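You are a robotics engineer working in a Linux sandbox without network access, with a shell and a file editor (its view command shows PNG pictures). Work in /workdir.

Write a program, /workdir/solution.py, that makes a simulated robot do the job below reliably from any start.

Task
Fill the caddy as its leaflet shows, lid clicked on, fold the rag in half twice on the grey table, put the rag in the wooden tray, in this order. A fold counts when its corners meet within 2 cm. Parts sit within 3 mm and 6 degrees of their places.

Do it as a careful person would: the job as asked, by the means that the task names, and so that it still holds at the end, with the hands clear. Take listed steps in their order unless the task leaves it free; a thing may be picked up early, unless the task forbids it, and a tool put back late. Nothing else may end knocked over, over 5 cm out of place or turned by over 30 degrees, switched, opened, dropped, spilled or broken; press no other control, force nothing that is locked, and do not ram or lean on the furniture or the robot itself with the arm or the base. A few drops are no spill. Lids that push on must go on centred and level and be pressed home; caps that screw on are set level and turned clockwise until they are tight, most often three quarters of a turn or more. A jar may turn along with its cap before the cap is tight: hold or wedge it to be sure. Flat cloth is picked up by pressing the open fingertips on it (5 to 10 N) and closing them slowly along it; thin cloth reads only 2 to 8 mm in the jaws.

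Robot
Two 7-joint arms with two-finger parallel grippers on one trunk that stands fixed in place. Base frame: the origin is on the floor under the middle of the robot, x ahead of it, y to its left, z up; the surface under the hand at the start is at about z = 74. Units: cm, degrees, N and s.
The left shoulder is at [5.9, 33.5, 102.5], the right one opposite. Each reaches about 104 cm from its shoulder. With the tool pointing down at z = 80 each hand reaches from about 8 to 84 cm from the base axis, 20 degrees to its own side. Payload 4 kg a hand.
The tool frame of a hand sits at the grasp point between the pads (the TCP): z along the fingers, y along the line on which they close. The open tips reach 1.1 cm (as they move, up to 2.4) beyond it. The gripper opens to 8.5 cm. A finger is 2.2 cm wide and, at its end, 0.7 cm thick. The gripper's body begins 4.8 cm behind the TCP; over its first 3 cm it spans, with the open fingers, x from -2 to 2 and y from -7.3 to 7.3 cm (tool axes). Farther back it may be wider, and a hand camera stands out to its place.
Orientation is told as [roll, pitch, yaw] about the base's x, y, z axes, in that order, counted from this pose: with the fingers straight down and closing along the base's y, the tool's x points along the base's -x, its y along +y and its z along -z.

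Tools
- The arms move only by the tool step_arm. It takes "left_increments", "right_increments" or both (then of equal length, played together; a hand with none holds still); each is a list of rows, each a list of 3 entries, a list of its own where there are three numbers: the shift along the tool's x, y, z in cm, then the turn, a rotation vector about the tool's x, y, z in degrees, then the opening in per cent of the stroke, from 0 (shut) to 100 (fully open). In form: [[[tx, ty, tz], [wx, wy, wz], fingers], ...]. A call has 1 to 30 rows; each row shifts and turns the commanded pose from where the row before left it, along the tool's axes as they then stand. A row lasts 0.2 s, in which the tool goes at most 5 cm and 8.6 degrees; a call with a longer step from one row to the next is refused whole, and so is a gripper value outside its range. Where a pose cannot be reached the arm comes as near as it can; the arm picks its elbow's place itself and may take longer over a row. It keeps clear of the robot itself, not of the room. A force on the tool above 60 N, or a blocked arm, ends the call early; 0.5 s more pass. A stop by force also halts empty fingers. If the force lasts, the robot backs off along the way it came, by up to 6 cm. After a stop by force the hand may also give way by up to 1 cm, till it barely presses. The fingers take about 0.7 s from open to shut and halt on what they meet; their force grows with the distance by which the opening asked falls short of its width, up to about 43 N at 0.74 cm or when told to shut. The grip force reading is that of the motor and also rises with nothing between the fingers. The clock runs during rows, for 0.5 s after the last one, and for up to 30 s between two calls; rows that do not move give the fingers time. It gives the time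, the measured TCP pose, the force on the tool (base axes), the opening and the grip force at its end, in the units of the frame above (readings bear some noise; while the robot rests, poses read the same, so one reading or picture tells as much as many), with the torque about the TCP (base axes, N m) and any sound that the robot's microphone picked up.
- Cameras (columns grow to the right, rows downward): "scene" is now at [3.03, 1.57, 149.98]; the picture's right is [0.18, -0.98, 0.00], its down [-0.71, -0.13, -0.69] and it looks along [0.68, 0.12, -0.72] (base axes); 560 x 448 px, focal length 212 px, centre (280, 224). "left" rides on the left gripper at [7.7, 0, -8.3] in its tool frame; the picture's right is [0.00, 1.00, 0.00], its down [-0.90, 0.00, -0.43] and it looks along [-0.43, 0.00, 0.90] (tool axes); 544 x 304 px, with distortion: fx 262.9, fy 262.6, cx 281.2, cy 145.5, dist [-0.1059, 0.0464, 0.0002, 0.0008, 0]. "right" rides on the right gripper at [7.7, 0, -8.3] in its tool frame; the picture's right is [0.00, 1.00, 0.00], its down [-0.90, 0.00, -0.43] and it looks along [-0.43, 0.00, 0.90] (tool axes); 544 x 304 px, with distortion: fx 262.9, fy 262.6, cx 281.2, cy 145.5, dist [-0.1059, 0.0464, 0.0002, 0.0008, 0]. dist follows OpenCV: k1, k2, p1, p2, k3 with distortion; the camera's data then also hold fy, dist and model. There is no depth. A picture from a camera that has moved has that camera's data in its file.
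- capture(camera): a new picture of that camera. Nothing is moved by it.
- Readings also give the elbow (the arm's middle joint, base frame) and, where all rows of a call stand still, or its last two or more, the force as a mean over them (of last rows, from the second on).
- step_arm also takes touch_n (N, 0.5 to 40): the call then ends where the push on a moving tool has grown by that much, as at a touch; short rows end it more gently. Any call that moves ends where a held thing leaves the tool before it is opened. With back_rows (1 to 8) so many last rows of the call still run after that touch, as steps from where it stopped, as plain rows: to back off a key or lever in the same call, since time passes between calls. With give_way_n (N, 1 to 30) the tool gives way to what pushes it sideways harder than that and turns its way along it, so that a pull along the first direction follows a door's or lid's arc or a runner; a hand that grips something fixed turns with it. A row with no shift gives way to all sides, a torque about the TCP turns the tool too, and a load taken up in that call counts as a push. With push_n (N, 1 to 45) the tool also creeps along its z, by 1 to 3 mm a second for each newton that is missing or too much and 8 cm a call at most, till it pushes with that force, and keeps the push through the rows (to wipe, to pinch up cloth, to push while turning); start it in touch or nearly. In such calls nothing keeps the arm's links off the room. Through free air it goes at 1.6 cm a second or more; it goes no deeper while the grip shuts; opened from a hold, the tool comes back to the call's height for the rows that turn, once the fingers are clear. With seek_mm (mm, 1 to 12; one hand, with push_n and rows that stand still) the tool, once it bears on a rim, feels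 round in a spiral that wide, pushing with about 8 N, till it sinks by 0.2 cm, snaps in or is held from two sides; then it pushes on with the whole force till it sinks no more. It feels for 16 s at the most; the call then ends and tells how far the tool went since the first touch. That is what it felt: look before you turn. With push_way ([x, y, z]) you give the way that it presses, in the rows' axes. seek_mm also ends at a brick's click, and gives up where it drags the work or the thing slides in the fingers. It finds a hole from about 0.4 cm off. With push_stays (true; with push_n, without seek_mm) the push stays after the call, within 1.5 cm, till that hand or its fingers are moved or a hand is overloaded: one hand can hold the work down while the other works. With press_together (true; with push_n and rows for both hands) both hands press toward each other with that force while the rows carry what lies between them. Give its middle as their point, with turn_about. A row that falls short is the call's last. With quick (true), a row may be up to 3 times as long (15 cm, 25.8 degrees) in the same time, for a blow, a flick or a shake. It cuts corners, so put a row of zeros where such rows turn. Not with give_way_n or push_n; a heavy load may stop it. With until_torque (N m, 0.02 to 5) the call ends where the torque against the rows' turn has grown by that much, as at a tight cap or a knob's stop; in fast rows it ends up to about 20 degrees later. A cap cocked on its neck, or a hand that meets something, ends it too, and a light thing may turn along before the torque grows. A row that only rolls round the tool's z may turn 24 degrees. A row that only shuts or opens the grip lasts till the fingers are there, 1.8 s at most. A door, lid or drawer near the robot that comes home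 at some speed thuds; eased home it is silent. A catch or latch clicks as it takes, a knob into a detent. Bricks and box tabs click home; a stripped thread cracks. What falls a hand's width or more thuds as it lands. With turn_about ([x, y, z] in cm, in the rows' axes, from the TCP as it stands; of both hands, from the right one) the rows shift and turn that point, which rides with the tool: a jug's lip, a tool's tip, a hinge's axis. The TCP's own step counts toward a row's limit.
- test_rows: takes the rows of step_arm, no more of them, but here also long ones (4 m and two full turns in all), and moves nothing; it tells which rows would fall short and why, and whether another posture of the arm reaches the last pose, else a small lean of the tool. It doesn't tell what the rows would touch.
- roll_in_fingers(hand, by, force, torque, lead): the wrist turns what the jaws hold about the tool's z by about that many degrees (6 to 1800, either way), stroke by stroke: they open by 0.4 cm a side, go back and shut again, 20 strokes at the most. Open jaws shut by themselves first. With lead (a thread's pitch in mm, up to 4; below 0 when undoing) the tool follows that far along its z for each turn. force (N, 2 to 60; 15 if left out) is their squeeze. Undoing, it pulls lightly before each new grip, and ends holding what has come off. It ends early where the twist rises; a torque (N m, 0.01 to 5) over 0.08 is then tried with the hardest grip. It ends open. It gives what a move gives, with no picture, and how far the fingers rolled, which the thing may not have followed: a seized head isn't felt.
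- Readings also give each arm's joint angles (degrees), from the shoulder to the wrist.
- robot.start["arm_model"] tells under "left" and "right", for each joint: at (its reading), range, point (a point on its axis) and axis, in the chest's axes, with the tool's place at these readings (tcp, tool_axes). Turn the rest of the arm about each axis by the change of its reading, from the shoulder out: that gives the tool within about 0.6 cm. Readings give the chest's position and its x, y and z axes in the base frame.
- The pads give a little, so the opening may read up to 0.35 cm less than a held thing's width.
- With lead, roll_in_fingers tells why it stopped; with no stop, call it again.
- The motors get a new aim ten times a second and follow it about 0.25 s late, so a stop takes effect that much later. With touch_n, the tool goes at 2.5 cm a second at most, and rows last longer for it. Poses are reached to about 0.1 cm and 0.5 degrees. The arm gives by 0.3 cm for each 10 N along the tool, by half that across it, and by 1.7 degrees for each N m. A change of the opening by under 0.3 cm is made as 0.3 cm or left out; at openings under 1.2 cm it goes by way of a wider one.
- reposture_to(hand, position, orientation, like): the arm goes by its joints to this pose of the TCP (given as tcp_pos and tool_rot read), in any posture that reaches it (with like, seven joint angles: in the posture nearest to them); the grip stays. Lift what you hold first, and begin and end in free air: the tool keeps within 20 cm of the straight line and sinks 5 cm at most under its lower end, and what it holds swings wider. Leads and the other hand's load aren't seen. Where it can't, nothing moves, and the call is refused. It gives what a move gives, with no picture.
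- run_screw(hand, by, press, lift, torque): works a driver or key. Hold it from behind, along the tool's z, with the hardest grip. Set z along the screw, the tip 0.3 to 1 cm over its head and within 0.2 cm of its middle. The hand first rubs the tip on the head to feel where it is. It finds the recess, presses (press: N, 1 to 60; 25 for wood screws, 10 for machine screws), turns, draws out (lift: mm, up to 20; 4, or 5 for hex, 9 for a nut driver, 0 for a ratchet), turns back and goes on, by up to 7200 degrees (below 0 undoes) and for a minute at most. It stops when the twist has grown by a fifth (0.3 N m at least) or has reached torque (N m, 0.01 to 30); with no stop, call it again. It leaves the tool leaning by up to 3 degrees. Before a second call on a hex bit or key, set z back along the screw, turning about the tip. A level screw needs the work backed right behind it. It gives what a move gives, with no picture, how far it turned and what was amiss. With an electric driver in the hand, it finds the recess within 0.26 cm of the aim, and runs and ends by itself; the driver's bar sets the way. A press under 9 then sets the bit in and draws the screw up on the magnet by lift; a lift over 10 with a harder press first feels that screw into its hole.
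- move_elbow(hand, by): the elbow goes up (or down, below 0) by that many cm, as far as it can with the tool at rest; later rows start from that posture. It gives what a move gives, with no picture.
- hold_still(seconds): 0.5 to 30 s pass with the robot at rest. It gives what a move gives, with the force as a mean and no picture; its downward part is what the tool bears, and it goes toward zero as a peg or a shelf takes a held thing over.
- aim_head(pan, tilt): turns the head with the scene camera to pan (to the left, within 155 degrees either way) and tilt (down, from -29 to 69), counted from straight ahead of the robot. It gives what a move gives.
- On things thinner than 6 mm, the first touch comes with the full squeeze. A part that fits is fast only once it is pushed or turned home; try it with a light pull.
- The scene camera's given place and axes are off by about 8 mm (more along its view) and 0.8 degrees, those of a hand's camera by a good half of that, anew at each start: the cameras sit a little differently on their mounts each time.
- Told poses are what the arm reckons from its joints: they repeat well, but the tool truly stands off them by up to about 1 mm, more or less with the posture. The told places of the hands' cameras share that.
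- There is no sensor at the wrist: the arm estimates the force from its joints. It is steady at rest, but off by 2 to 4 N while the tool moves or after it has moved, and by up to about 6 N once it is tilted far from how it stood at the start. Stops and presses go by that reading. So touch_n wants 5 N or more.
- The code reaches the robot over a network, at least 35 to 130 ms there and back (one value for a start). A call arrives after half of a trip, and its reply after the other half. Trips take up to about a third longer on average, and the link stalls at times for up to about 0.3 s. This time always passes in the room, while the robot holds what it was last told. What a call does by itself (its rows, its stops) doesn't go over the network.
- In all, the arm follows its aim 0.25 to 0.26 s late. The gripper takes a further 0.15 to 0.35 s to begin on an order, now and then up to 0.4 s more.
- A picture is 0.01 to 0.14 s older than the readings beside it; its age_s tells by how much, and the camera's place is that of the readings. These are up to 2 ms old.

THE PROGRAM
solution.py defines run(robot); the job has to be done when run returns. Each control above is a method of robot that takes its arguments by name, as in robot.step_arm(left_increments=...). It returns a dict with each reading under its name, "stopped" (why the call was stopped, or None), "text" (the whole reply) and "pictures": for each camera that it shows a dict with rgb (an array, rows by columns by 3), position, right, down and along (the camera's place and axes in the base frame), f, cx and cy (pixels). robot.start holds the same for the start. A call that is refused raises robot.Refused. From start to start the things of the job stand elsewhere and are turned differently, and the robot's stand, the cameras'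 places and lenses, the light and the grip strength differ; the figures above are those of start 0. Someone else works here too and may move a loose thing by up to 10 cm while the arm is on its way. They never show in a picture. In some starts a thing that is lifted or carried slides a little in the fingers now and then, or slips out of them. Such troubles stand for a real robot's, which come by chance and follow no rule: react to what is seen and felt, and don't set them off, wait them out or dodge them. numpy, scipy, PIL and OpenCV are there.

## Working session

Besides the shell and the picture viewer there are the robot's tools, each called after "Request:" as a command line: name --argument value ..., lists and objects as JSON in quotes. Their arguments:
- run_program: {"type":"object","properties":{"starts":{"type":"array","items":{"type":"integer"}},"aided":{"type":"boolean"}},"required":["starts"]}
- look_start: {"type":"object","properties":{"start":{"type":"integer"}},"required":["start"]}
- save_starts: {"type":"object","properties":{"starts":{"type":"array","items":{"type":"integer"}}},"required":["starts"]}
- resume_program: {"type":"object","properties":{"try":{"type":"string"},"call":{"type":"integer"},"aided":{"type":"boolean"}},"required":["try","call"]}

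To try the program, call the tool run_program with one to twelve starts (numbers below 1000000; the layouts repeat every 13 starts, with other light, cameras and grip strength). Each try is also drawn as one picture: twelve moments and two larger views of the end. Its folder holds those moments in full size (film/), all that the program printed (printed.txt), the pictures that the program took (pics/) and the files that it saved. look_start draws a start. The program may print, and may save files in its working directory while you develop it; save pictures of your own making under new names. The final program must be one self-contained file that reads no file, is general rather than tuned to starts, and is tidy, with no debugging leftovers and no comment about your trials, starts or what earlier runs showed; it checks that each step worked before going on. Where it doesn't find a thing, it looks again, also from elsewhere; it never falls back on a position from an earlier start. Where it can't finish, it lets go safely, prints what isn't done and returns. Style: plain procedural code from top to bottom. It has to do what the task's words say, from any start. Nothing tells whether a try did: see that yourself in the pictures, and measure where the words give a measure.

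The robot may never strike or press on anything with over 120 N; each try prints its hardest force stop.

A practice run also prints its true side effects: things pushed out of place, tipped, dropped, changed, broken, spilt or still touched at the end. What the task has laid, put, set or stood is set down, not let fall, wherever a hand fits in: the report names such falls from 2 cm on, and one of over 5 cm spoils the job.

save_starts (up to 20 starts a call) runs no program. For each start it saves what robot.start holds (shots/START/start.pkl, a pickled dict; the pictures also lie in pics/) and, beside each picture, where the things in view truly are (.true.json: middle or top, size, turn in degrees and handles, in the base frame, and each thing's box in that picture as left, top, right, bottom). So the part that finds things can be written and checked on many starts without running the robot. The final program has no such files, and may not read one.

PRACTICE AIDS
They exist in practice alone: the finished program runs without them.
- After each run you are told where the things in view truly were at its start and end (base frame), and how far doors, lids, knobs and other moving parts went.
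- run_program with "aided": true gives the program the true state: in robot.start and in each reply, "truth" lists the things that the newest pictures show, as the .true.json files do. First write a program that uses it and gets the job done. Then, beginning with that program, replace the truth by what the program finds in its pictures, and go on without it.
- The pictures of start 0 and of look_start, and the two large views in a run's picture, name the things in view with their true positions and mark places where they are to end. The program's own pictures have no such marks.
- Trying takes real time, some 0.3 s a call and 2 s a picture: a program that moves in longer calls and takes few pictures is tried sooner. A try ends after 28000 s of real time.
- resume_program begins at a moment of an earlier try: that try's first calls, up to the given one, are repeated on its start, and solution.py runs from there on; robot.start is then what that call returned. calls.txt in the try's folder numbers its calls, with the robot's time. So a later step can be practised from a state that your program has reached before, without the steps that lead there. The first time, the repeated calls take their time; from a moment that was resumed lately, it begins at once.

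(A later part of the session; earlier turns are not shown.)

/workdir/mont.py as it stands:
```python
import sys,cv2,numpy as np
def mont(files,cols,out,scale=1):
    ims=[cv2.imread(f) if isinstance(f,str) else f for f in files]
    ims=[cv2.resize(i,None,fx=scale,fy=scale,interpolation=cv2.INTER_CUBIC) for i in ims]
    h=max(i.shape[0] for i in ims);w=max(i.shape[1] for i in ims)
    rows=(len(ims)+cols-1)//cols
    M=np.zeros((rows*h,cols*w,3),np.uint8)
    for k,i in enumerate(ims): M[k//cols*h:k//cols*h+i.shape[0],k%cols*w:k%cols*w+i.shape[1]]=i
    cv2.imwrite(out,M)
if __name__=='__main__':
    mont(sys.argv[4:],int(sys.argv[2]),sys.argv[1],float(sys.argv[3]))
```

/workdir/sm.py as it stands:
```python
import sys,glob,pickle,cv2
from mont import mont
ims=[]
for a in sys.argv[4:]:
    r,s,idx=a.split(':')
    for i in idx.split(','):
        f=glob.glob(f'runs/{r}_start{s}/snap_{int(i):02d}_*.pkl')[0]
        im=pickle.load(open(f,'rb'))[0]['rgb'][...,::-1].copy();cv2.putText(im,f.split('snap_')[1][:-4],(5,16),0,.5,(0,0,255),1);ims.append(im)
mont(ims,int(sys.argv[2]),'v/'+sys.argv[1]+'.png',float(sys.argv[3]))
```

Request:
run_program --starts '[52,53,54,55,56,57,58,59,60,61,62,63]' --aided true

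```text
start 52: the program crashed; ended at 142 s after 63 calls; force stops 0; side effects: pc lid is still touched; picture: runs/032_start52/film.png
truly, at the start (base frame, cm): paste caddy middle [49.2, -24.7, 75.4], turned -88.0 degrees; paste jar middle [71.3, -11.2, 77.0], turned 64.0 degrees; sponge damper middle [70.8, -19.3, 75.7], turned -79.0 degrees; round brush middle [60.2, -26.9, 75.9], turned -76.0 degrees; jar lid middle [80.4, -25.3, 74.7], turned -108.0 degrees; rag middle [59.5, 10.2, 74.1], its own corners [[44.0, 29.0, 74.1], [44.1, -7.2, 74.1], [74.1, -8.0, 74.1], [74.0, 28.2, 74.3]], 100% lying open; grey table top [70.3, 11.0, 74.0], turned -90.0 degrees; wooden tray top [59.3, 46.5, 74.5], turned -90.0 degrees; brush rest middle [59.7, -25.4, 74.9], turned -76.0 degrees; wooden tray middle [59.3, 46.5, 75.5], turned -90.0 degrees; leaflet middle [88.9, 11.3, 87.3], turned -91.0 degrees
truly, at the end (base frame, cm): paste caddy middle [49.0, -24.9, 75.4], turned -91.0 degrees; paste jar middle [51.0, -20.0, 78.0], turned -89.0 degrees; sponge damper middle [70.8, -19.3, 75.7], turned -79.0 degrees; round brush middle [60.2, -26.9, 75.9], turned -76.0 degrees; jar lid middle [80.4, -25.2, 75.9], turned -108.0 degrees; rag middle [59.5, 10.2, 74.1], its own corners [[44.0, 29.0, 74.1], [44.1, -7.2, 74.1], [74.1, -8.0, 74.1], [74.0, 28.2, 74.3]], 100% lying open; grey table top [70.3, 11.0, 74.0], turned -90.0 degrees; wooden tray top [59.3, 46.5, 74.5], turned -90.0 degrees; brush rest middle [59.7, -25.4, 74.9], turned -76.0 degrees; leaflet middle [88.9, 11.3, 87.3], turned -91.0 degrees
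Traceback (most recent call last):
  File "solution.py", line 830, in run
    fill_caddy()
    ~~~~~~~~~~^^
  File "solution.py", line 770, in fill_caddy
    install(name)
    ~~~~~~~^^^^^^
  File "solution.py", line 744, in install
    set_down(name, foot, last_yaw, pitch)
    ~~~~~~~~^^^^^^^^^^^^^^^^^^^^^^^^^^^^^
  File "solution.py", line 679, in set_down
    position, axes, foot = line_up(name, foot, last_yaw, pitch)
                           ~~~~~~~^^^^^^^^^^^^^^^^^^^^^^^^^^^^^
  File "solution.py", line 659, in line_up
    carry(name, place_of(name)[:3] - axes @ (CAMERA + 14 * about(Y, -8.5) @ Z), axes, foot)
    ~~~~~^^^^^^^^^^^^^^^^^^^^^^^^^^^^^^^^^^^^^^^^^^^^^^^^^^^^^^^^^^^^^^^^^^^^^^^^^^^^^^^^^^
  File "solution.py", line 635, in carry
    path = [way[0], last] * free[0] + [(np.r_[p[:2], high], a, grip) for p, a, _ in (last, way[-1])]
           ~~~~~~~~~~~~~~~^~~~~~~~~
TypeError: can't multiply sequence by non-int of type 'numpy.bool'

start 53: the program crashed; ended at 116 s after 63 calls; force stops 0; side effects: pc lid is still touched; picture: runs/032_start53/film.png
truly, at the start (base frame, cm): paste caddy middle [46.6, -33.9, 75.4], turned 108.0 degrees; paste jar middle [66.6, -29.0, 77.0], turned 3.0 degrees; sponge damper middle [69.1, -40.0, 75.7], turned -18.0 degrees; round brush middle [59.5, -38.6, 75.9], turned -86.0 degrees; jar lid middle [70.6, -48.4, 74.7], turned 173.0 degrees; rag middle [56.9, -2.7, 74.1], its own corners [[40.3, 15.1, 74.1], [42.6, -21.0, 74.1], [72.6, -20.0, 74.1], [70.3, 16.2, 74.3]], 100% lying open; grey table top [65.3, -4.0, 74.0], turned -90.0 degrees; wooden tray top [54.3, 31.5, 74.5], turned -90.0 degrees; brush rest middle [59.2, -37.1, 74.9], turned -86.0 degrees; wooden tray middle [54.3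, 31.5, 75.5], turned -90.0 degrees; leaflet middle [83.3, -3.4, 87.3], turned -89.0 degrees
truly, at the end (base frame, cm): paste caddy middle [46.6, -33.8, 75.4], turned 108.0 degrees; paste jar middle [46.2, -39.1, 78.0], turned 109.0 degrees; sponge damper middle [69.1, -40.0, 75.7], turned -18.0 degrees; round brush middle [59.5, -38.6, 75.9], turned -86.0 degrees; jar lid middle [70.6, -48.5, 75.9], turned 173.0 degrees; rag middle [56.9, -2.7, 74.1], its own corners [[40.3, 15.1, 74.1], [42.6, -21.0, 74.1], [72.6, -20.0, 74.1], [70.3, 16.2, 74.3]], 100% lying open; grey table top [65.3, -4.0, 74.0], turned -90.0 degrees; wooden tray top [54.3, 31.5, 74.5], turned -90.0 degrees; brush rest middle [59.2, -37.1, 74.9], turned -86.0 degrees; wooden tray middle [54.3, 31.5, 75.5], turned -90.0 degrees
Traceback (most recent call last):
  File "solution.py", line 830, in run
    fill_caddy()
    ~~~~~~~~~~^^
  File "solution.py", line 770, in fill_caddy
    install(name)
    ~~~~~~~^^^^^^
  File "solution.py", line 744, in install
    set_down(name, foot, last_yaw, pitch)
    ~~~~~~~~^^^^^^^^^^^^^^^^^^^^^^^^^^^^^
  File "solution.py", line 679, in set_down
    position, axes, foot = line_up(name, foot, last_yaw, pitch)
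                           ~~~~~~~^^^^^^^^^^^^^^^^^^^^^^^^^^^^^
  File "solution.py", line 659, in line_up
    carry(name, place_of(name)[:3] - axes @ (CAMERA + 14 * about(Y, -8.5) @ Z), axes, foot)
    ~~~~~^^^^^^^^^^^^^^^^^^^^^^^^^^^^^^^^^^^^^^^^^^^^^^^^^^^^^^^^^^^^^^^^^^^^^^^^^^^^^^^^^^
  File "solution.py", line 635, in carry
    path = [way[0], last] * free[0] + [(np.r_[p[:2], high], a, grip) for p, a, _ in (last, way[-1])]
           ~~~~~~~~~~~~~~~^~~~~~~~~
TypeError: can't multiply sequence by non-int of type 'numpy.bool'

start 54: the program crashed; ended at 124 s after 65 calls; force stops 0; side effects: pc lid is still touched; picture: runs/032_start54/film.png
truly, at the start (base frame, cm): paste caddy middle [48.2, -24.2, 75.4], turned -96.0 degrees; paste jar middle [66.5, -21.1, 77.0], turned 37.0 degrees; sponge damper middle [75.7, -18.0, 75.7], turned 22.0 degrees; round brush middle [59.0, -21.1, 75.9], turned -84.0 degrees; jar lid middle [76.2, -33.6, 74.7], turned 78.0 degrees; rag middle [54.5, 4.2, 74.1], its own corners [[40.5, 24.2, 74.1], [37.7, -12.0, 74.1], [67.6, -15.1, 74.1], [70.4, 21.0, 74.3]], 100% lying open; grey table top [65.3, 6.0, 74.0], turned -90.0 degrees; wooden tray top [54.3, 41.5, 74.5], turned -90.0 degrees; brush rest middle [58.6, -19.6, 74.9], turned -84.0 degrees; leaflet middle [84.1, 16.4, 87.3], turned -86.0 degrees
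truly, at the end (base frame, cm): paste caddy middle [48.2, -24.2, 75.4], turned -96.0 degrees; paste jar middle [50.7, -19.4, 78.0], turned -94.0 degrees; sponge damper middle [75.7, -18.0, 75.7], turned 22.0 degrees; round brush middle [59.0, -21.1, 75.9], turned -84.0 degrees; jar lid middle [76.1, -33.6, 75.9], turned 78.0 degrees; rag middle [54.5, 4.2, 74.1], its own corners [[40.5, 24.2, 74.1], [37.7, -12.0, 74.1], [67.6, -15.1, 74.1], [70.4, 21.0, 74.3]], 100% lying open; grey table top [65.3, 6.0, 74.0], turned -90.0 degrees; wooden tray top [54.3, 41.5, 74.5], turned -90.0 degrees; brush rest middle [58.6, -19.6, 74.9], turned -84.0 degrees; wooden tray middle [54.3, 41.5, 75.5], turned -90.0 degrees
Traceback (most recent call last):
  File "solution.py", line 830, in run
    fill_caddy()
    ~~~~~~~~~~^^
  File "solution.py", line 770, in fill_caddy
    install(name)
    ~~~~~~~^^^^^^
  File "solution.py", line 744, in install
    set_down(name, foot, last_yaw, pitch)
    ~~~~~~~~^^^^^^^^^^^^^^^^^^^^^^^^^^^^^
  File "solution.py", line 679, in set_down
    position, axes, foot = line_up(name, foot, last_yaw, pitch)
                           ~~~~~~~^^^^^^^^^^^^^^^^^^^^^^^^^^^^^
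  File "solution.py", line 659, in line_up
    carry(name, place_of(name)[:3] - axes @ (CAMERA + 14 * about(Y, -8.5) @ Z), axes, foot)
    ~~~~~^^^^^^^^^^^^^^^^^^^^^^^^^^^^^^^^^^^^^^^^^^^^^^^^^^^^^^^^^^^^^^^^^^^^^^^^^^^^^^^^^^
  File "solution.py", line 635, in carry
    path = [way[0], last] * free[0] + [(np.r_[p[:2], high], a, grip) for p, a, _ in (last, way[-1])]
           ~~~~~~~~~~~~~~~^~~~~~~~~
TypeError: can't multiply sequence by non-int of type 'numpy.bool'

start 55: the program ran to its end; ended at 169 s after 100 calls; force stops 0; side effects: none; picture: runs/032_start55/film.png
truly, at the start (base frame, cm): paste caddy middle [45.9, -30.1, 75.4], turned -63.0 degrees; paste jar middle [67.7, -31.6, 77.0], turned 69.0 degrees; sponge damper middle [80.6, -36.9, 75.7], turned -163.0 degrees; round brush middle [60.0, -30.7, 75.9], turned -80.0 degrees; jar lid middle [69.1, -44.3, 74.7], turned 120.0 degrees; rag middle [56.0, 3.4, 74.1], its own corners [[40.9, 22.5, 74.1], [40.2, -13.7, 74.1], [70.2, -15.1, 74.1], [70.9, 21.1, 74.3]], 100% lying open; grey table top [65.3, 1.0, 74.0], turned -90.0 degrees; wooden tray top [54.3, 36.5, 74.5], turned -90.0 degrees; brush rest middle [59.6, -29.3, 74.9], turned -80.0 degrees
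truly, at the end (base frame, cm): paste caddy middle [45.9, -30.1, 75.4], turned -63.0 degrees; paste jar middle [45.3, -25.9, 78.6], turned -46.0 degrees; sponge damper middle [80.6, -36.9, 75.7], turned -163.0 degrees; round brush middle [60.0, -30.7, 75.9], turned -80.0 degrees; jar lid middle [69.1, -44.3, 74.7], turned 120.0 degrees; rag middle [56.0, 3.4, 74.1], its own corners [[40.9, 22.5, 74.1], [40.2, -13.7, 74.1], [70.2, -15.1, 74.1], [70.9, 21.1, 74.3]], 100% lying open; grey table top [65.3, 1.0, 74.0], turned -90.0 degrees; wooden tray top [54.3, 36.5, 74.5], turned -90.0 degrees; brush rest middle [59.6, -29.3, 74.9], turned -80.0 degrees; wooden tray middle [54.3, 36.5, 75.5], turned -90.0 degrees
Trying again: stopped in row 1 (right hand): the held thing left the tool; the commanded pose is now the measured one
Trying again: the jaws missed the jar
Trying again: the jaws missed the jar
Trying again: the jaws missed the jar
Trying again: the jaws missed the jar
Trying again: the jaws missed the jar

start 56: the program crashed; ended at 124 s after 72 calls; force stops 0; side effects: pc lid is still touched; picture: runs/032_start56/film.png
truly, at the start (base frame, cm): paste caddy middle [37.7, -38.2, 75.4], turned 91.0 degrees; paste jar middle [52.9, -26.2, 77.0], turned 166.0 degrees; sponge damper middle [58.3, -37.6, 75.7], turned -145.0 degrees; round brush middle [50.0, -41.5, 75.9], turned -89.0 degrees; jar lid middle [68.3, -46.8, 74.7], turned -25.0 degrees; rag middle [51.4, -1.0, 74.1], its own corners [[34.8, 16.9, 74.1], [37.0, -19.3, 74.1], [67.1, -18.3, 74.1], [64.8, 17.8, 74.3]], 100% lying open; grey table top [60.3, -4.0, 74.0], turned -90.0 degrees; wooden tray top [49.3, 31.5, 74.5], turned -90.0 degrees; brush rest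 middle [49.8, -40.0, 74.9], turned -89.0 degrees; leaflet middle [78.1, 3.1, 87.3], turned -92.0 degrees; wooden tray middle [49.3, 31.5, 75.5], turned -90.0 degrees
truly, at the end (base frame, cm): paste caddy middle [37.7, -38.3, 75.4], turned 91.0 degrees; paste jar middle [35.8, -43.4, 78.0], turned 90.0 degrees; sponge damper middle [58.3, -37.6, 75.7], turned -145.0 degrees; round brush middle [50.0, -41.5, 75.9], turned -89.0 degrees; jar lid middle [68.3, -46.7, 75.9], turned -25.0 degrees; rag middle [51.4, -1.0, 74.1], its own corners [[34.8, 16.9, 74.1], [37.0, -19.3, 74.1], [67.1, -18.3, 74.1], [64.8, 17.8, 74.3]], 100% lying open; grey table top [60.3, -4.0, 74.0], turned -90.0 degrees; wooden tray top [49.3, 31.5, 74.5], turned -90.0 degrees; brush rest middle [49.8, -40.0, 74.9], turned -89.0 degrees; wooden tray middle [49.3, 31.5, 75.5], turned -90.0 degrees
Traceback (most recent call last):
  File "solution.py", line 830, in run
    fill_caddy()
    ~~~~~~~~~~^^
  File "solution.py", line 770, in fill_caddy
    install(name)
    ~~~~~~~^^^^^^
  File "solution.py", line 744, in install
    set_down(name, foot, last_yaw, pitch)
    ~~~~~~~~^^^^^^^^^^^^^^^^^^^^^^^^^^^^^
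  File "solution.py", line 679, in set_down
    position, axes, foot = line_up(name, foot, last_yaw, pitch)
                           ~~~~~~~^^^^^^^^^^^^^^^^^^^^^^^^^^^^^
  File "solution.py", line 659, in line_up
    carry(name, place_of(name)[:3] - axes @ (CAMERA + 14 * about(Y, -8.5) @ Z), axes, foot)
    ~~~~~^^^^^^^^^^^^^^^^^^^^^^^^^^^^^^^^^^^^^^^^^^^^^^^^^^^^^^^^^^^^^^^^^^^^^^^^^^^^^^^^^^
  File "solution.py", line 635, in carry
    path = [way[0], last] * free[0] + [(np.r_[p[:2], high], a, grip) for p, a, _ in (last, way[-1])]
           ~~~~~~~~~~~~~~~^~~~~~~~~
TypeError: can't multiply sequence by non-int of type 'numpy.bool'

start 57: the program crashed; ended at 71 s after 34 calls; force stops 0; side effects: pc jar is still touched; picture: runs/032_start57/film.png
truly, at the start (base frame, cm): paste caddy middle [40.8, -48.3, 75.4], turned -2.0 degrees; paste jar middle [63.2, -32.7, 77.0], turned -65.0 degrees; sponge damper middle [71.5, -43.1, 75.7], turned 75.0 degrees; round brush middle [56.2, -37.5, 75.9], turned -87.0 degrees; jar lid middle [55.1, -50.5, 74.7], turned -12.0 degrees; rag middle [49.8, -7.5, 74.1], its own corners [[31.1, 8.1, 74.1], [37.8, -27.5, 74.1], [67.5, -22.7, 74.1], [60.8, 12.9, 74.3]], 100% lying open; grey table top [60.3, -4.0, 74.0], turned -90.0 degrees; wooden tray top [49.3, 31.5, 74.5], turned -90.0 degrees; brush rest middle [56.0, -36.0, 74.9], turned -87.0 degrees; leaflet middle [78.2, 7.6, 87.3], turned -88.0 degrees
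truly, at the end (base frame, cm): paste caddy middle [40.8, -48.3, 75.4], turned -2.0 degrees; paste jar middle [63.3, -32.7, 78.2], turned -65.0 degrees; sponge damper middle [71.5, -43.1, 75.7], turned 75.0 degrees; round brush middle [56.2, -37.5, 75.9], turned -87.0 degrees; jar lid middle [55.1, -50.5, 74.7], turned -12.0 degrees; rag middle [49.8, -7.5, 74.1], its own corners [[31.1, 8.1, 74.1], [37.8, -27.5, 74.1], [67.5, -22.7, 74.1], [60.8, 12.9, 74.3]], 100% lying open; grey table top [60.3, -4.0, 74.0], turned -90.0 degrees; wooden tray top [49.3, 31.5, 74.5], turned -90.0 degrees; brush rest middle [56.0, -36.0, 74.9], turned -87.0 degrees; wooden tray middle [49.3, 31.5, 75.5], turned -90.0 degrees; leaflet middle [78.2, 7.6, 87.3], turned -88.0 degrees
Traceback (most recent call last):
  File "solution.py", line 830, in run
    fill_caddy()
    ~~~~~~~~~~^^
  File "solution.py", line 770, in fill_caddy
    install(name)
    ~~~~~~~^^^^^^
  File "solution.py", line 744, in install
    set_down(name, foot, last_yaw, pitch)
    ~~~~~~~~^^^^^^^^^^^^^^^^^^^^^^^^^^^^^
  File "solution.py", line 679, in set_down
    position, axes, foot = line_up(name, foot, last_yaw, pitch)
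                           ~~~~~~~^^^^^^^^^^^^^^^^^^^^^^^^^^^^^
  File "solution.py", line 659, in line_up
    carry(name, place_of(name)[:3] - axes @ (CAMERA + 14 * about(Y, -8.5) @ Z), axes, foot)
    ~~~~~^^^^^^^^^^^^^^^^^^^^^^^^^^^^^^^^^^^^^^^^^^^^^^^^^^^^^^^^^^^^^^^^^^^^^^^^^^^^^^^^^^
  File "solution.py", line 635, in carry
    path = [way[0], last] * free[0] + [(np.r_[p[:2], high], a, grip) for p, a, _ in (last, way[-1])]
           ~~~~~~~~~~~~~~~^~~~~~~~~
TypeError: can't multiply sequence by non-int of type 'numpy.bool'

start 58: the program ran to its end; ended at 486 s after 252 calls; force stops 0; side effects: none; picture: runs/032_start58/film.png
truly, at the start (base frame, cm): paste caddy middle [34.9, -36.4, 75.4], turned -76.0 degrees; paste jar middle [56.5, -43.9, 77.0], turned 159.0 degrees; sponge damper middle [48.9, -49.3, 75.7], turned 84.0 degrees; round brush middle [51.8, -30.7, 75.9], turned -109.0 degrees; jar lid middle [70.3, -31.9, 74.7], turned -17.0 degrees; rag middle [46.5, -6.0, 74.1], its own corners [[30.4, 12.3, 74.1], [31.6, -23.9, 74.1], [61.6, -23.8, 74.1], [60.4, 12.5, 74.3]], 100% lying open; grey table top [55.3, -4.0, 74.0], turned -90.0 degrees; wooden tray top [44.3, 31.5, 74.5], turned -90.0 degrees; brush rest middle [52.1, -29.2, 74.9], turned -109.0 degrees; leaflet middle [72.6, 1.4, 87.3], turned -87.0 degrees; wooden tray middle [44.3, 31.5, 75.5], turned -90.0 degrees
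truly, at the end (base frame, cm): paste caddy middle [34.9, -36.4, 75.4], turned -76.0 degrees; paste jar middle [56.5, -43.9, 77.0], turned 159.0 degrees; sponge damper middle [48.9, -49.3, 75.7], turned 84.0 degrees; round brush middle [51.8, -30.7, 75.9], turned -109.0 degrees; jar lid middle [70.3, -31.9, 74.7], turned -17.0 degrees; rag middle [46.5, -6.0, 74.1], its own corners [[30.4, 12.3, 74.1], [31.6, -23.9, 74.1], [61.6, -23.8, 74.1], [60.4, 12.5, 74.3]], 100% lying open; grey table top [55.3, -4.0, 74.0], turned -90.0 degrees; wooden tray top [44.3, 31.5, 74.5], turned -90.0 degrees; brush rest middle [52.1, -29.2, 74.9], turned -109.0 degrees; wooden tray middle [44.3, 31.5, 75.5], turned -90.0 degrees
Trying again: the jaws missed the jar
Trying again: the jar cannot be measured
Trying again: the jaws missed the jar
Trying again: the jar cannot be measured
Trying again: the jaws missed the jar
Trying again: the jaws missed the jar

start 59: the program crashed; ended at 133 s after 76 calls; force stops 0; side effects: pc lid is still touched; picture: runs/032_start59/film.png
truly, at the start (base frame, cm): paste caddy middle [42.2, -37.1, 75.4], turned -98.0 degrees; paste jar middle [69.2, -37.2, 77.0], turned -102.0 degrees; sponge damper middle [78.5, -35.5, 75.7], turned 82.0 degrees; round brush middle [60.6, -34.1, 75.9], turned -71.0 degrees; jar lid middle [68.1, -47.2, 74.7], turned -97.0 degrees; rag middle [50.2, -5.3, 74.1], its own corners [[36.8, 15.0, 74.1], [33.0, -21.0, 74.1], [62.8, -24.9, 74.1], [66.5, 11.0, 74.3]], 100% lying open; grey table top [60.3, -4.0, 74.0], turned -90.0 degrees; wooden tray top [49.3, 31.5, 74.5], turned -90.0 degrees; leaflet middle [77.3, -3.6, 87.3], turned -91.0 degrees; brush rest middle [59.9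, -32.8, 74.9], turned -71.0 degrees; wooden tray middle [49.3, 31.5, 75.5], turned -90.0 degrees
truly, at the end (base frame, cm): paste caddy middle [42.2, -37.1, 75.4], turned -98.0 degrees; paste jar middle [44.9, -32.5, 78.0], turned -98.0 degrees; sponge damper middle [78.5, -35.5, 75.7], turned 82.0 degrees; round brush middle [60.6, -34.1, 75.9], turned -71.0 degrees; jar lid middle [61.4, -49.1, 75.7], turned -96.0 degrees; rag middle [50.2, -5.3, 74.1], its own corners [[36.8, 15.0, 74.1], [33.0, -21.0, 74.1], [62.8, -24.9, 74.1], [66.5, 11.0, 74.3]], 100% lying open; grey table top [60.3, -4.0, 74.0], turned -90.0 degrees; wooden tray top [49.3, 31.5, 74.5], turned -90.0 degrees; brush rest middle [59.9, -32.8, 74.9], turned -71.0 degrees; wooden tray middle [49.3, 31.5, 75.5], turned -90.0 degrees
Trying again: the jaws missed the lid
Traceback (most recent call last):
  File "solution.py", line 830, in run
    fill_caddy()
    ~~~~~~~~~~^^
  File "solution.py", line 770, in fill_caddy
    install(name)
    ~~~~~~~^^^^^^
  File "solution.py", line 744, in install
    set_down(name, foot, last_yaw, pitch)
    ~~~~~~~~^^^^^^^^^^^^^^^^^^^^^^^^^^^^^
  File "solution.py", line 679, in set_down
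    position, axes, foot = line_up(name, foot, last_yaw, pitch)
                           ~~~~~~~^^^^^^^^^^^^^^^^^^^^^^^^^^^^^
  File "solution.py", line 659, in line_up
    carry(name, place_of(name)[:3] - axes @ (CAMERA + 14 * about(Y, -8.5) @ Z), axes, foot)
    ~~~~~^^^^^^^^^^^^^^^^^^^^^^^^^^^^^^^^^^^^^^^^^^^^^^^^^^^^^^^^^^^^^^^^^^^^^^^^^^^^^^^^^^
  File "solution.py", line 635, in carry
    path = [way[0], last] * free[0] + [(np.r_[p[:2], high], a, grip) for p, a, _ in (last, way[-1])]
           ~~~~~~~~~~~~~~~^~~~~~~~~
TypeError: can't multiply sequence by non-int of type 'numpy.bool'

start 60: the program crashed; ended at 69 s after 34 calls; force stops 0; side effects: pc jar is still touched; picture: runs/032_start60/film.png
truly, at the start (base frame, cm): paste caddy middle [46.1, -33.7, 75.4], turned 92.0 degrees; paste jar middle [72.5, -24.0, 77.0], turned 106.0 degrees; sponge damper middle [58.5, -22.7, 75.7], turned -50.0 degrees; round brush middle [64.3, -35.4, 75.9], turned -94.0 degrees; jar lid middle [85.3, -22.6, 74.7], turned 16.0 degrees; rag middle [56.3, 2.5, 74.1], its own corners [[40.9, 21.4, 74.1], [40.8, -14.8, 74.1], [70.8, -15.8, 74.1], [70.9, 20.4, 74.3]], 100% lying open; grey table top [65.3, 1.0, 74.0], turned -90.0 degrees; wooden tray top [54.3, 36.5, 74.5], turned -90.0 degrees; brush rest middle [64.3, -33.9, 74.9], turned -94.0 degrees; wooden tray middle [54.3, 36.5, 75.5], turned -90.0 degrees; leaflet middle [83.0, 8.5, 87.3], turned -92.0 degrees
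truly, at the end (base frame, cm): paste caddy middle [46.1, -33.7, 75.4], turned 92.0 degrees; paste jar middle [72.6, -24.0, 78.2], turned 105.0 degrees; sponge damper middle [58.5, -22.7, 75.7], turned -50.0 degrees; round brush middle [64.3, -35.4, 75.9], turned -94.0 degrees; jar lid middle [85.3, -22.6, 74.7], turned 16.0 degrees; rag middle [56.3, 2.5, 74.1], its own corners [[40.9, 21.4, 74.1], [40.8, -14.8, 74.1], [70.8, -15.8, 74.1], [70.9, 20.4, 74.3]], 100% lying open; grey table top [65.3, 1.0, 74.0], turned -90.0 degrees; wooden tray top [54.3, 36.5, 74.5], turned -90.0 degrees; brush rest middle [64.3, -33.9, 74.9], turned -94.0 degrees; leaflet middle [83.0, 8.5, 87.3], turned -92.0 degrees; wooden tray middle [54.3, 36.5, 75.5], turned -90.0 degrees
Traceback (most recent call last):
  File "solution.py", line 830, in run
    fill_caddy()
    ~~~~~~~~~~^^
  File "solution.py", line 770, in fill_caddy
    install(name)
    ~~~~~~~^^^^^^
  File "solution.py", line 744, in install
    set_down(name, foot, last_yaw, pitch)
    ~~~~~~~~^^^^^^^^^^^^^^^^^^^^^^^^^^^^^
  File "solution.py", line 679, in set_down
    position, axes, foot = line_up(name, foot, last_yaw, pitch)
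                           ~~~~~~~^^^^^^^^^^^^^^^^^^^^^^^^^^^^^
  File "solution.py", line 659, in line_up
    carry(name, place_of(name)[:3] - axes @ (CAMERA + 14 * about(Y, -8.5) @ Z), axes, foot)
    ~~~~~^^^^^^^^^^^^^^^^^^^^^^^^^^^^^^^^^^^^^^^^^^^^^^^^^^^^^^^^^^^^^^^^^^^^^^^^^^^^^^^^^^
  File "solution.py", line 635, in carry
    path = [way[0], last] * free[0] + [(np.r_[p[:2], high], a, grip) for p, a, _ in (last, way[-1])]
           ~~~~~~~~~~~~~~~^~~~~~~~~
TypeError: can't multiply sequence by non-int of type 'numpy.bool'

start 61: the program ran to its end; ended at 408 s after 229 calls; force stops 0; side effects: none; picture: runs/032_start61/film.png
truly, at the start (base frame, cm): paste caddy middle [47.0, -28.0, 75.4], turned -72.0 degrees; paste jar middle [75.1, -22.7, 77.0], turned -108.0 degrees; sponge damper middle [66.7, -17.1, 75.7], turned -170.0 degrees; round brush middle [63.6, -31.2, 75.9], turned -125.0 degrees; jar lid middle [80.5, -33.9, 74.7], turned -42.0 degrees; rag middle [55.8, 8.2, 74.1], its own corners [[39.7, 26.5, 74.1], [40.9, -9.7, 74.1], [71.0, -9.5, 74.1], [69.8, 26.6, 74.3]], 100% lying open; grey table top [65.3, 6.0, 74.0], turned -90.0 degrees; wooden tray top [54.3, 41.5, 74.5], turned -90.0 degrees; brush rest middle [64.3, -29.9, 74.9], turned -125.0 degrees; leaflet middle [84.2, 18.6, 87.3], turned -87.0 degrees; wooden tray middle [54.3, 41.5, 75.5], turned -90.0 degrees
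truly, at the end (base frame, cm): paste caddy middle [47.0, -28.0, 75.4], turned -72.0 degrees; paste jar middle [61.6, -20.8, 77.0], turned 36.0 degrees; sponge damper middle [94.0, -5.9, 75.7], turned -79.0 degrees; round brush middle [63.6, -31.2, 75.9], turned -125.0 degrees; jar lid middle [80.5, -33.9, 74.7], turned -42.0 degrees; rag middle [55.8, 8.2, 74.1], its own corners [[39.7, 26.5, 74.1], [40.9, -9.7, 74.1], [71.0, -9.5, 74.1], [69.8, 26.6, 74.3]], 100% lying open; grey table top [65.3, 6.0, 74.0], turned -90.0 degrees; wooden tray top [54.3, 41.5, 74.5], turned -90.0 degrees; wooden tray middle [54.3, 41.5, 75.5], turned -90.0 degrees
Trying again: the jar cannot be measured
Trying again: the jar cannot be measured
Trying again: the jar cannot be measured
Trying again: the caddy cannot be measured

start 62: the program ran to its end; ended at 314 s after 170 calls; force stops 0; side effects: none; picture: runs/032_start62/film.png
truly, at the start (base frame, cm): paste caddy middle [40.3, -34.6, 75.4], turned -56.0 degrees; paste jar middle [64.2, -27.8, 77.0], turned -100.0 degrees; sponge damper middle [69.5, -37.4, 75.7], turned -107.0 degrees; round brush middle [54.0, -28.5, 75.9], turned -90.0 degrees; jar lid middle [59.9, -37.3, 74.7], turned -167.0 degrees; rag middle [48.5, 6.7, 74.1], its own corners [[32.5, 25.1, 74.1], [33.6, -11.1, 74.1], [63.6, -11.1, 74.1], [62.5, 25.1, 74.3]], 100% lying open; grey table top [60.3, 6.0, 74.0], turned -90.0 degrees; wooden tray top [49.3, 41.5, 74.5], turned -90.0 degrees; brush rest middle [53.8, -27.0, 74.9], turned -90.0 degrees; leaflet middle [77.8, 0.9, 87.3], turned -91.0 degrees; wooden tray middle [49.3, 41.5, 75.5], turned -90.0 degrees
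truly, at the end (base frame, cm): paste caddy middle [40.3, -34.6, 75.4], turned -56.0 degrees; paste jar middle [70.3, -28.3, 77.0], turned -101.0 degrees; sponge damper middle [69.5, -37.4, 75.7], turned -107.0 degrees; round brush middle [54.0, -28.5, 75.9], turned -90.0 degrees; jar lid middle [59.9, -37.3, 74.7], turned -167.0 degrees; rag middle [48.5, 6.7, 74.1], its own corners [[32.5, 25.1, 74.1], [33.6, -11.1, 74.1], [63.6, -11.1, 74.1], [62.5, 25.1, 74.3]], 100% lying open; grey table top [60.3, 6.0, 74.0], turned -90.0 degrees; wooden tray top [49.3, 41.5, 74.5], turned -90.0 degrees; brush rest middle [53.8, -27.0, 74.9], turned -90.0 degrees; wooden tray middle [49.3, 41.5, 75.5], turned -90.0 degrees; leaflet middle [77.8, 0.9, 87.3], turned -91.0 degrees
Trying again: the jar cannot be measured
Trying again: the jaws missed the jar
Trying again: the jaws missed the jar
Trying again: the jaws missed the jar
Trying again: the jaws missed the jar
Trying again: the jaws missed the jar

start 63: the program ran to its end; ended at 442 s after 265 calls; force stops 0; side effects: none; picture: runs/032_start63/film.png
truly, at the start (base frame, cm): paste caddy middle [36.8, -35.0, 75.4], turned 83.0 degrees; paste jar middle [55.7, -26.0, 77.0], turned 168.0 degrees; sponge damper middle [61.2, -40.3, 75.7], turned -16.0 degrees; round brush middle [51.5, -38.7, 75.9], turned -89.0 degrees; jar lid middle [64.6, -29.1, 74.7], turned -86.0 degrees; rag middle [45.3, -2.2, 74.1], its own corners [[29.1, 16.0, 74.1], [30.6, -20.2, 74.1], [60.6, -19.8, 74.1], [59.1, 16.3, 74.3]], 100% lying open; grey table top [55.3, -4.0, 74.0], turned -90.0 degrees; wooden tray top [44.3, 31.5, 74.5], turned -90.0 degrees; brush rest middle [51.3, -37.2, 74.9], turned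 -89.0 degrees; leaflet middle [72.6, 8.0, 87.3], turned -89.0 degrees; wooden tray middle [44.3, 31.5, 75.5], turned -90.0 degrees
truly, at the end (base frame, cm): paste caddy middle [36.8, -35.0, 75.4], turned 83.0 degrees; paste jar middle [48.2, -25.9, 76.5], turned -149.0 degrees; sponge damper middle [61.2, -40.3, 75.7], turned -16.0 degrees; round brush middle [51.5, -38.7, 75.9], turned -89.0 degrees; jar lid middle [64.6, -29.1, 74.7], turned -86.0 degrees; rag middle [45.3, -2.2, 74.1], its own corners [[29.1, 16.0, 74.1], [30.6, -20.2, 74.1], [60.6, -19.8, 74.1], [59.1, 16.3, 74.3]], 100% lying open; grey table top [55.3, -4.0, 74.0], turned -90.0 degrees; wooden tray top [44.3, 31.5, 74.5], turned -90.0 degrees; brush rest middle [51.3, -37.2, 74.9], turned -89.0 degrees; wooden tray middle [44.3, 31.5, 75.5], turned -90.0 degrees
Trying again: stopped in row 14 (right hand): the held thing left the tool; the commanded pose is now the measured one
Trying again: the jar cannot be measured
Trying again: the jar cannot be measured
Trying again: the jar cannot be measured
Trying again: the jaws missed the jar
Trying again: the jaws missed the jar
```

```bash
cd /workdir && for s in 55 58 61 62 63; do grep -hE '^(=|!!)' runs/032_start$s/log.txt | cut -c1-130 | head -28; done
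```

```text
== start 55
= middle [55.93  4.49 74.  ] [56.0, 3.4, 74.1]
= survey caddy 2 0.96
= calib [-0.3  -0.28 -0.15 -0.04 -0.   -0.14] [0.9  0.93 0.89 0.99 0.99]
= fit 6 caddy calib 0.00 err [-0.04 -0.05  0.  ] -0.2
= survey jar 2 0.91
= survey lid 2 1.0
= survey damper 2 0.76
= survey brush 2 1.0
= fit 7 jar label 1.00 err [-0.02 -0.02  0.  ] -69.0
= fit 8 jar label 1.00 err [ 0.06 -0.    0.  ] -69.0
= fit 8 jar yaw 12.24 err [-0.06 -0.19  0.  ] 0.0
= plan jar [  3.24 219.     0.    86.8 ]
= fit 9 jar  1.00 err [ 0.02 -0.06  0.  ] 0.0
= fit 10 jar held 0.98 err [-0.07 -0.14  0.03] -1.2 slip [-0.15  0.07  0.03]
= fit 10 caddy  0.31 err [ 0.03 -0.08  0.  ] -0.2
!!  t=72.6  | r [45.39 -24.96 83.58] [0.0 -0.3 86.3] F[1.0 1.8 -0.1] w3.87 J[43 35 46 114 -36 46 -70] stopped in row 1 (right hand
!! again jar stopped in row 1 (right hand): the held thing left the tool; the commanded pose is now the measured one
= plan jar [  3.24 229.     0.    96.83]
= fit 11 jar  0.00 err [10.43 20.59 -1.6 ] 115.0 TILT 58
= fit 11 jar True 0.48 err [ 6.56 27.22 -0.6 ] 46.0 TILT 58
= survey jar 2 0.76
= fit 14 jar label 0.04 err [ -0.59 -34.98  -1.6 ] 46.0 TILT 58
= plan jar [  2.29 130.    14.    66.83]
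= fit 15 jar  0.44 err [ 30.96 -20.1   -1.6 ] 46.0 TILT 58
= fit 15 jar True 0.60 err [ 31.1  -19.77  -1.6 ] 46.0 TILT 58
= fit 16 jar label 0.02 err [ -0.67 -36.99  -1.6 ] 46.0 TILT 58
= plan jar [  2.54 220.    14.   156.83]
== start 58
= middle [46.7  -6.34 74.  ] [46.5, -6.0, 74.1]
= survey caddy 2 0.96
= calib [-0.11 -0.1  -0.64 -0.12 -0.08 -0.24] [0.93 0.96 0.92 1.   0.96]
= fit 6 caddy calib 0.00 err [ 0.03 -0.07  0.  ] 0.5
= survey jar 2 0.83
= survey lid 2 0.5
= survey damper 2 0.77
= survey brush 2 0.82
= survey lid 3 0.5
= survey lid 4 0.61
= fit 9 jar label 0.15 err [8.27 4.21 0.  ] -159.0
= plan jar [  3.1  270.     0.   194.53]
= fit 10 jar  0.06 err [-5.59 -7.64  0.  ] -159.0
= fit 10 jar True 0.06 err [-5.58 -7.63  0.  ] -159.0
= survey jar 2 0.89
= fit 13 jar label 0.17 err [8.55 4.17 0.  ] -159.0
= plan jar [  3.1  270.     0.   194.53]
= fit 14 jar  0.08 err [-5.32 -7.73  0.  ] -159.0
= fit 14 jar True 0.10 err [-5.33 -7.72  0.  ] -159.0
= survey jar 2 0.85
= fit 17 jar label 0.23 err [7.78 3.87 0.  ] -159.0
= plan jar [  3.15 260.     0.   184.53]
= fit 18 jar  0.08 err [-6.78 -6.29  0.  ] -159.0
= fit 18 jar True 0.10 err [-6.77 -6.26  0.  ] -159.0
= survey jar 2 0.85
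= fit 21 jar label 0.19 err [7.83 4.25 0.  ] -159.0
= plan jar [  3.12 260.     0.   184.53]
== start 61
= middle [55.97  8.77 74.  ] [55.8, 8.2, 74.1]
= survey caddy 2 0.92
= calib [-0.22  0.21 -0.91  0.33  0.23  0.2 ] [0.93 1.   0.89 1.   0.99]
= fit 6 caddy calib 0.00 err [0.11 0.03 0.  ] 0.2
= survey jar 2 0.92
= survey lid 2 0.8
= survey damper 2 0.5
= survey brush 2 1.0
= survey damper 3 0.5
= survey damper 4 0.67
= fit 9 jar label 0.19 err [-4.26  9.29  0.  ] 108.0
= plan jar [  2.92 150.     0.    78.23]
= fit 10 jar  0.08 err [-10.65  -1.09   0.  ] 108.0
= fit 10 jar True 0.62 err [-8.86 -0.72  0.  ] 108.0
= fit 11 jar label 0.21 err [-4.12  7.34  0.  ] 108.0
= plan jar [  2.15 270.     0.   198.23]
= fit 12 jar  0.10 err [ 4.97 -8.33  0.  ] 108.0
= fit 12 jar True 0.21 err [ 5.32 -8.29  0.  ] 108.0
= survey jar 2 0.95
= fit 15 jar label 0.17 err [-4.47  8.89  0.  ] 108.0
= plan jar [  2.92 150.     0.    78.23]
= fit 16 jar  0.15 err [-11.2   -1.02   0.  ] 108.0
= fit 16 jar True 0.71 err [-8.83 -0.72  0.  ] 108.0
= fit 17 jar label 0.19 err [-4.09  6.85  0.  ] 108.0
= plan jar [  2.15 270.     0.   198.23]
= fit 18 jar  0.19 err [ 5.41 -8.24  0.  ] 108.0
= fit 18 jar True 0.21 err [ 5.49 -8.24  0.  ] 108.0
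== start 62
= middle [48.04  6.3  74.  ] [48.5, 6.7, 74.1]
= survey caddy 2 0.94
= calib [-0.31  0.46 -0.49  0.47 -0.11 -0.12] [0.94 0.92 0.87 0.98 0.95]
= fit 6 caddy calib 0.00 err [ 0.06 -0.06  0.  ] -0.1
= survey jar 2 0.9
= survey lid 2 1.0
= survey damper 2 0.74
= survey brush 2 1.0
= fit 7 jar label 0.02 err [ 7.27 -7.14  0.  ] 100.0
= plan jar [  2.92 290.     0.   233.88]
= fit 8 jar  0.15 err [-11.29   1.79   0.  ] 100.0
= fit 8 jar True 0.17 err [-11.26   1.8    0.  ] 100.0
= survey jar 2 0.87
= fit 11 jar label 0.02 err [ 6.15 -6.98  0.  ] 100.0
= plan jar [  2.97 300.     0.   243.88]
= fit 12 jar  0.21 err [-11.85  -0.2    0.  ] 100.0
= fit 12 jar True 0.23 err [-11.84  -0.21   0.  ] 100.0
= survey jar 2 0.89
= fit 15 jar label 0.00 err [ 7.1  -6.73  0.  ] 100.0
= plan jar [  2.92 290.     0.   233.88]
= fit 16 jar  0.23 err [-11.27   1.85   0.  ] 100.0
= fit 16 jar True 0.27 err [-11.3    1.84   0.  ] 100.0
= survey jar 2 0.84
= fit 19 jar label 0.04 err [ 6.58 -6.19  0.  ] 100.0
= plan jar [  2.97 300.     0.   243.88]
= fit 20 jar  0.19 err [-11.83  -0.04   0.  ] 100.0
= fit 20 jar True 0.19 err [-11.89   0.05   0.  ] 100.0
== start 63
= middle [44.44 -1.89 74.  ] [45.3, -2.2, 74.1]
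= survey caddy 2 0.94
= calib [ 0.45  0.03 -0.26  0.8   0.03 -0.03] [0.89 1.   0.81 1.   0.96]
= fit 6 caddy calib 0.00 err [0.01 0.05 0.  ] -0.5
= survey jar 2 0.98
= survey lid 2 1.0
= survey damper 2 0.8
= survey brush 2 0.99
= fit 7 jar label 1.00 err [0.21 0.03 0.  ] -168.0
= fit 8 jar label 1.00 err [ 0.16 -0.12  0.  ] -168.0
= fit 8 jar yaw 43.62 err [-0.16 -0.35  0.  ] 1.0
= plan jar [  2.86  39.     0.   312.53]
= fit 9 jar  1.00 err [ 0.07 -0.04  0.  ] 1.0
!!  t=72.1  | r [49.58 -32.18 83.65] [0.2 -0.1 132.8] F[0.2 2.3 0.2] w3.92 J[14 33 19 106 -15 44 -34] stopped in row 14 (right han
!! again jar stopped in row 14 (right hand): the held thing left the tool; the commanded pose is now the measured one
= plan jar [  2.86  39.     0.   312.53]
= fit 10 jar  0.00 err [-5.7  -4.84  0.5 ] -42.0 TILT 90
= fit 10 jar True 0.04 err [-17.16  -4.56   1.5 ] 149.0 TILT 90
= survey jar 2 0.76
= fit 13 jar label 0.15 err [2.15 0.04 0.5 ] 149.0 TILT 90
= plan jar [  3.34 150.     0.   232.53]
= fit 14 jar  0.17 err [2.99 0.04 1.5 ] 149.0 TILT 90
= fit 14 jar True 0.15 err [ 1.64 -0.11  1.5 ] 149.0 TILT 90
= survey jar 2 0.52
= fit 17 jar label 0.10 err [ 1.96 -0.23  0.5 ] 149.0 TILT 90
= plan jar [  3.34 150.     0.   232.53]
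= fit 18 jar  0.10 err [1.23 0.75 1.5 ] 149.0 TILT 90
```

```bash
cd /workdir && rm -f v/a.png; python3 sm.py a 3 1 032:58:2,3,10 032:61:2,3,10 032:62:2,3,8 032:55:10,11,12 032:63:9,10,14
```

```text
(no output)
```

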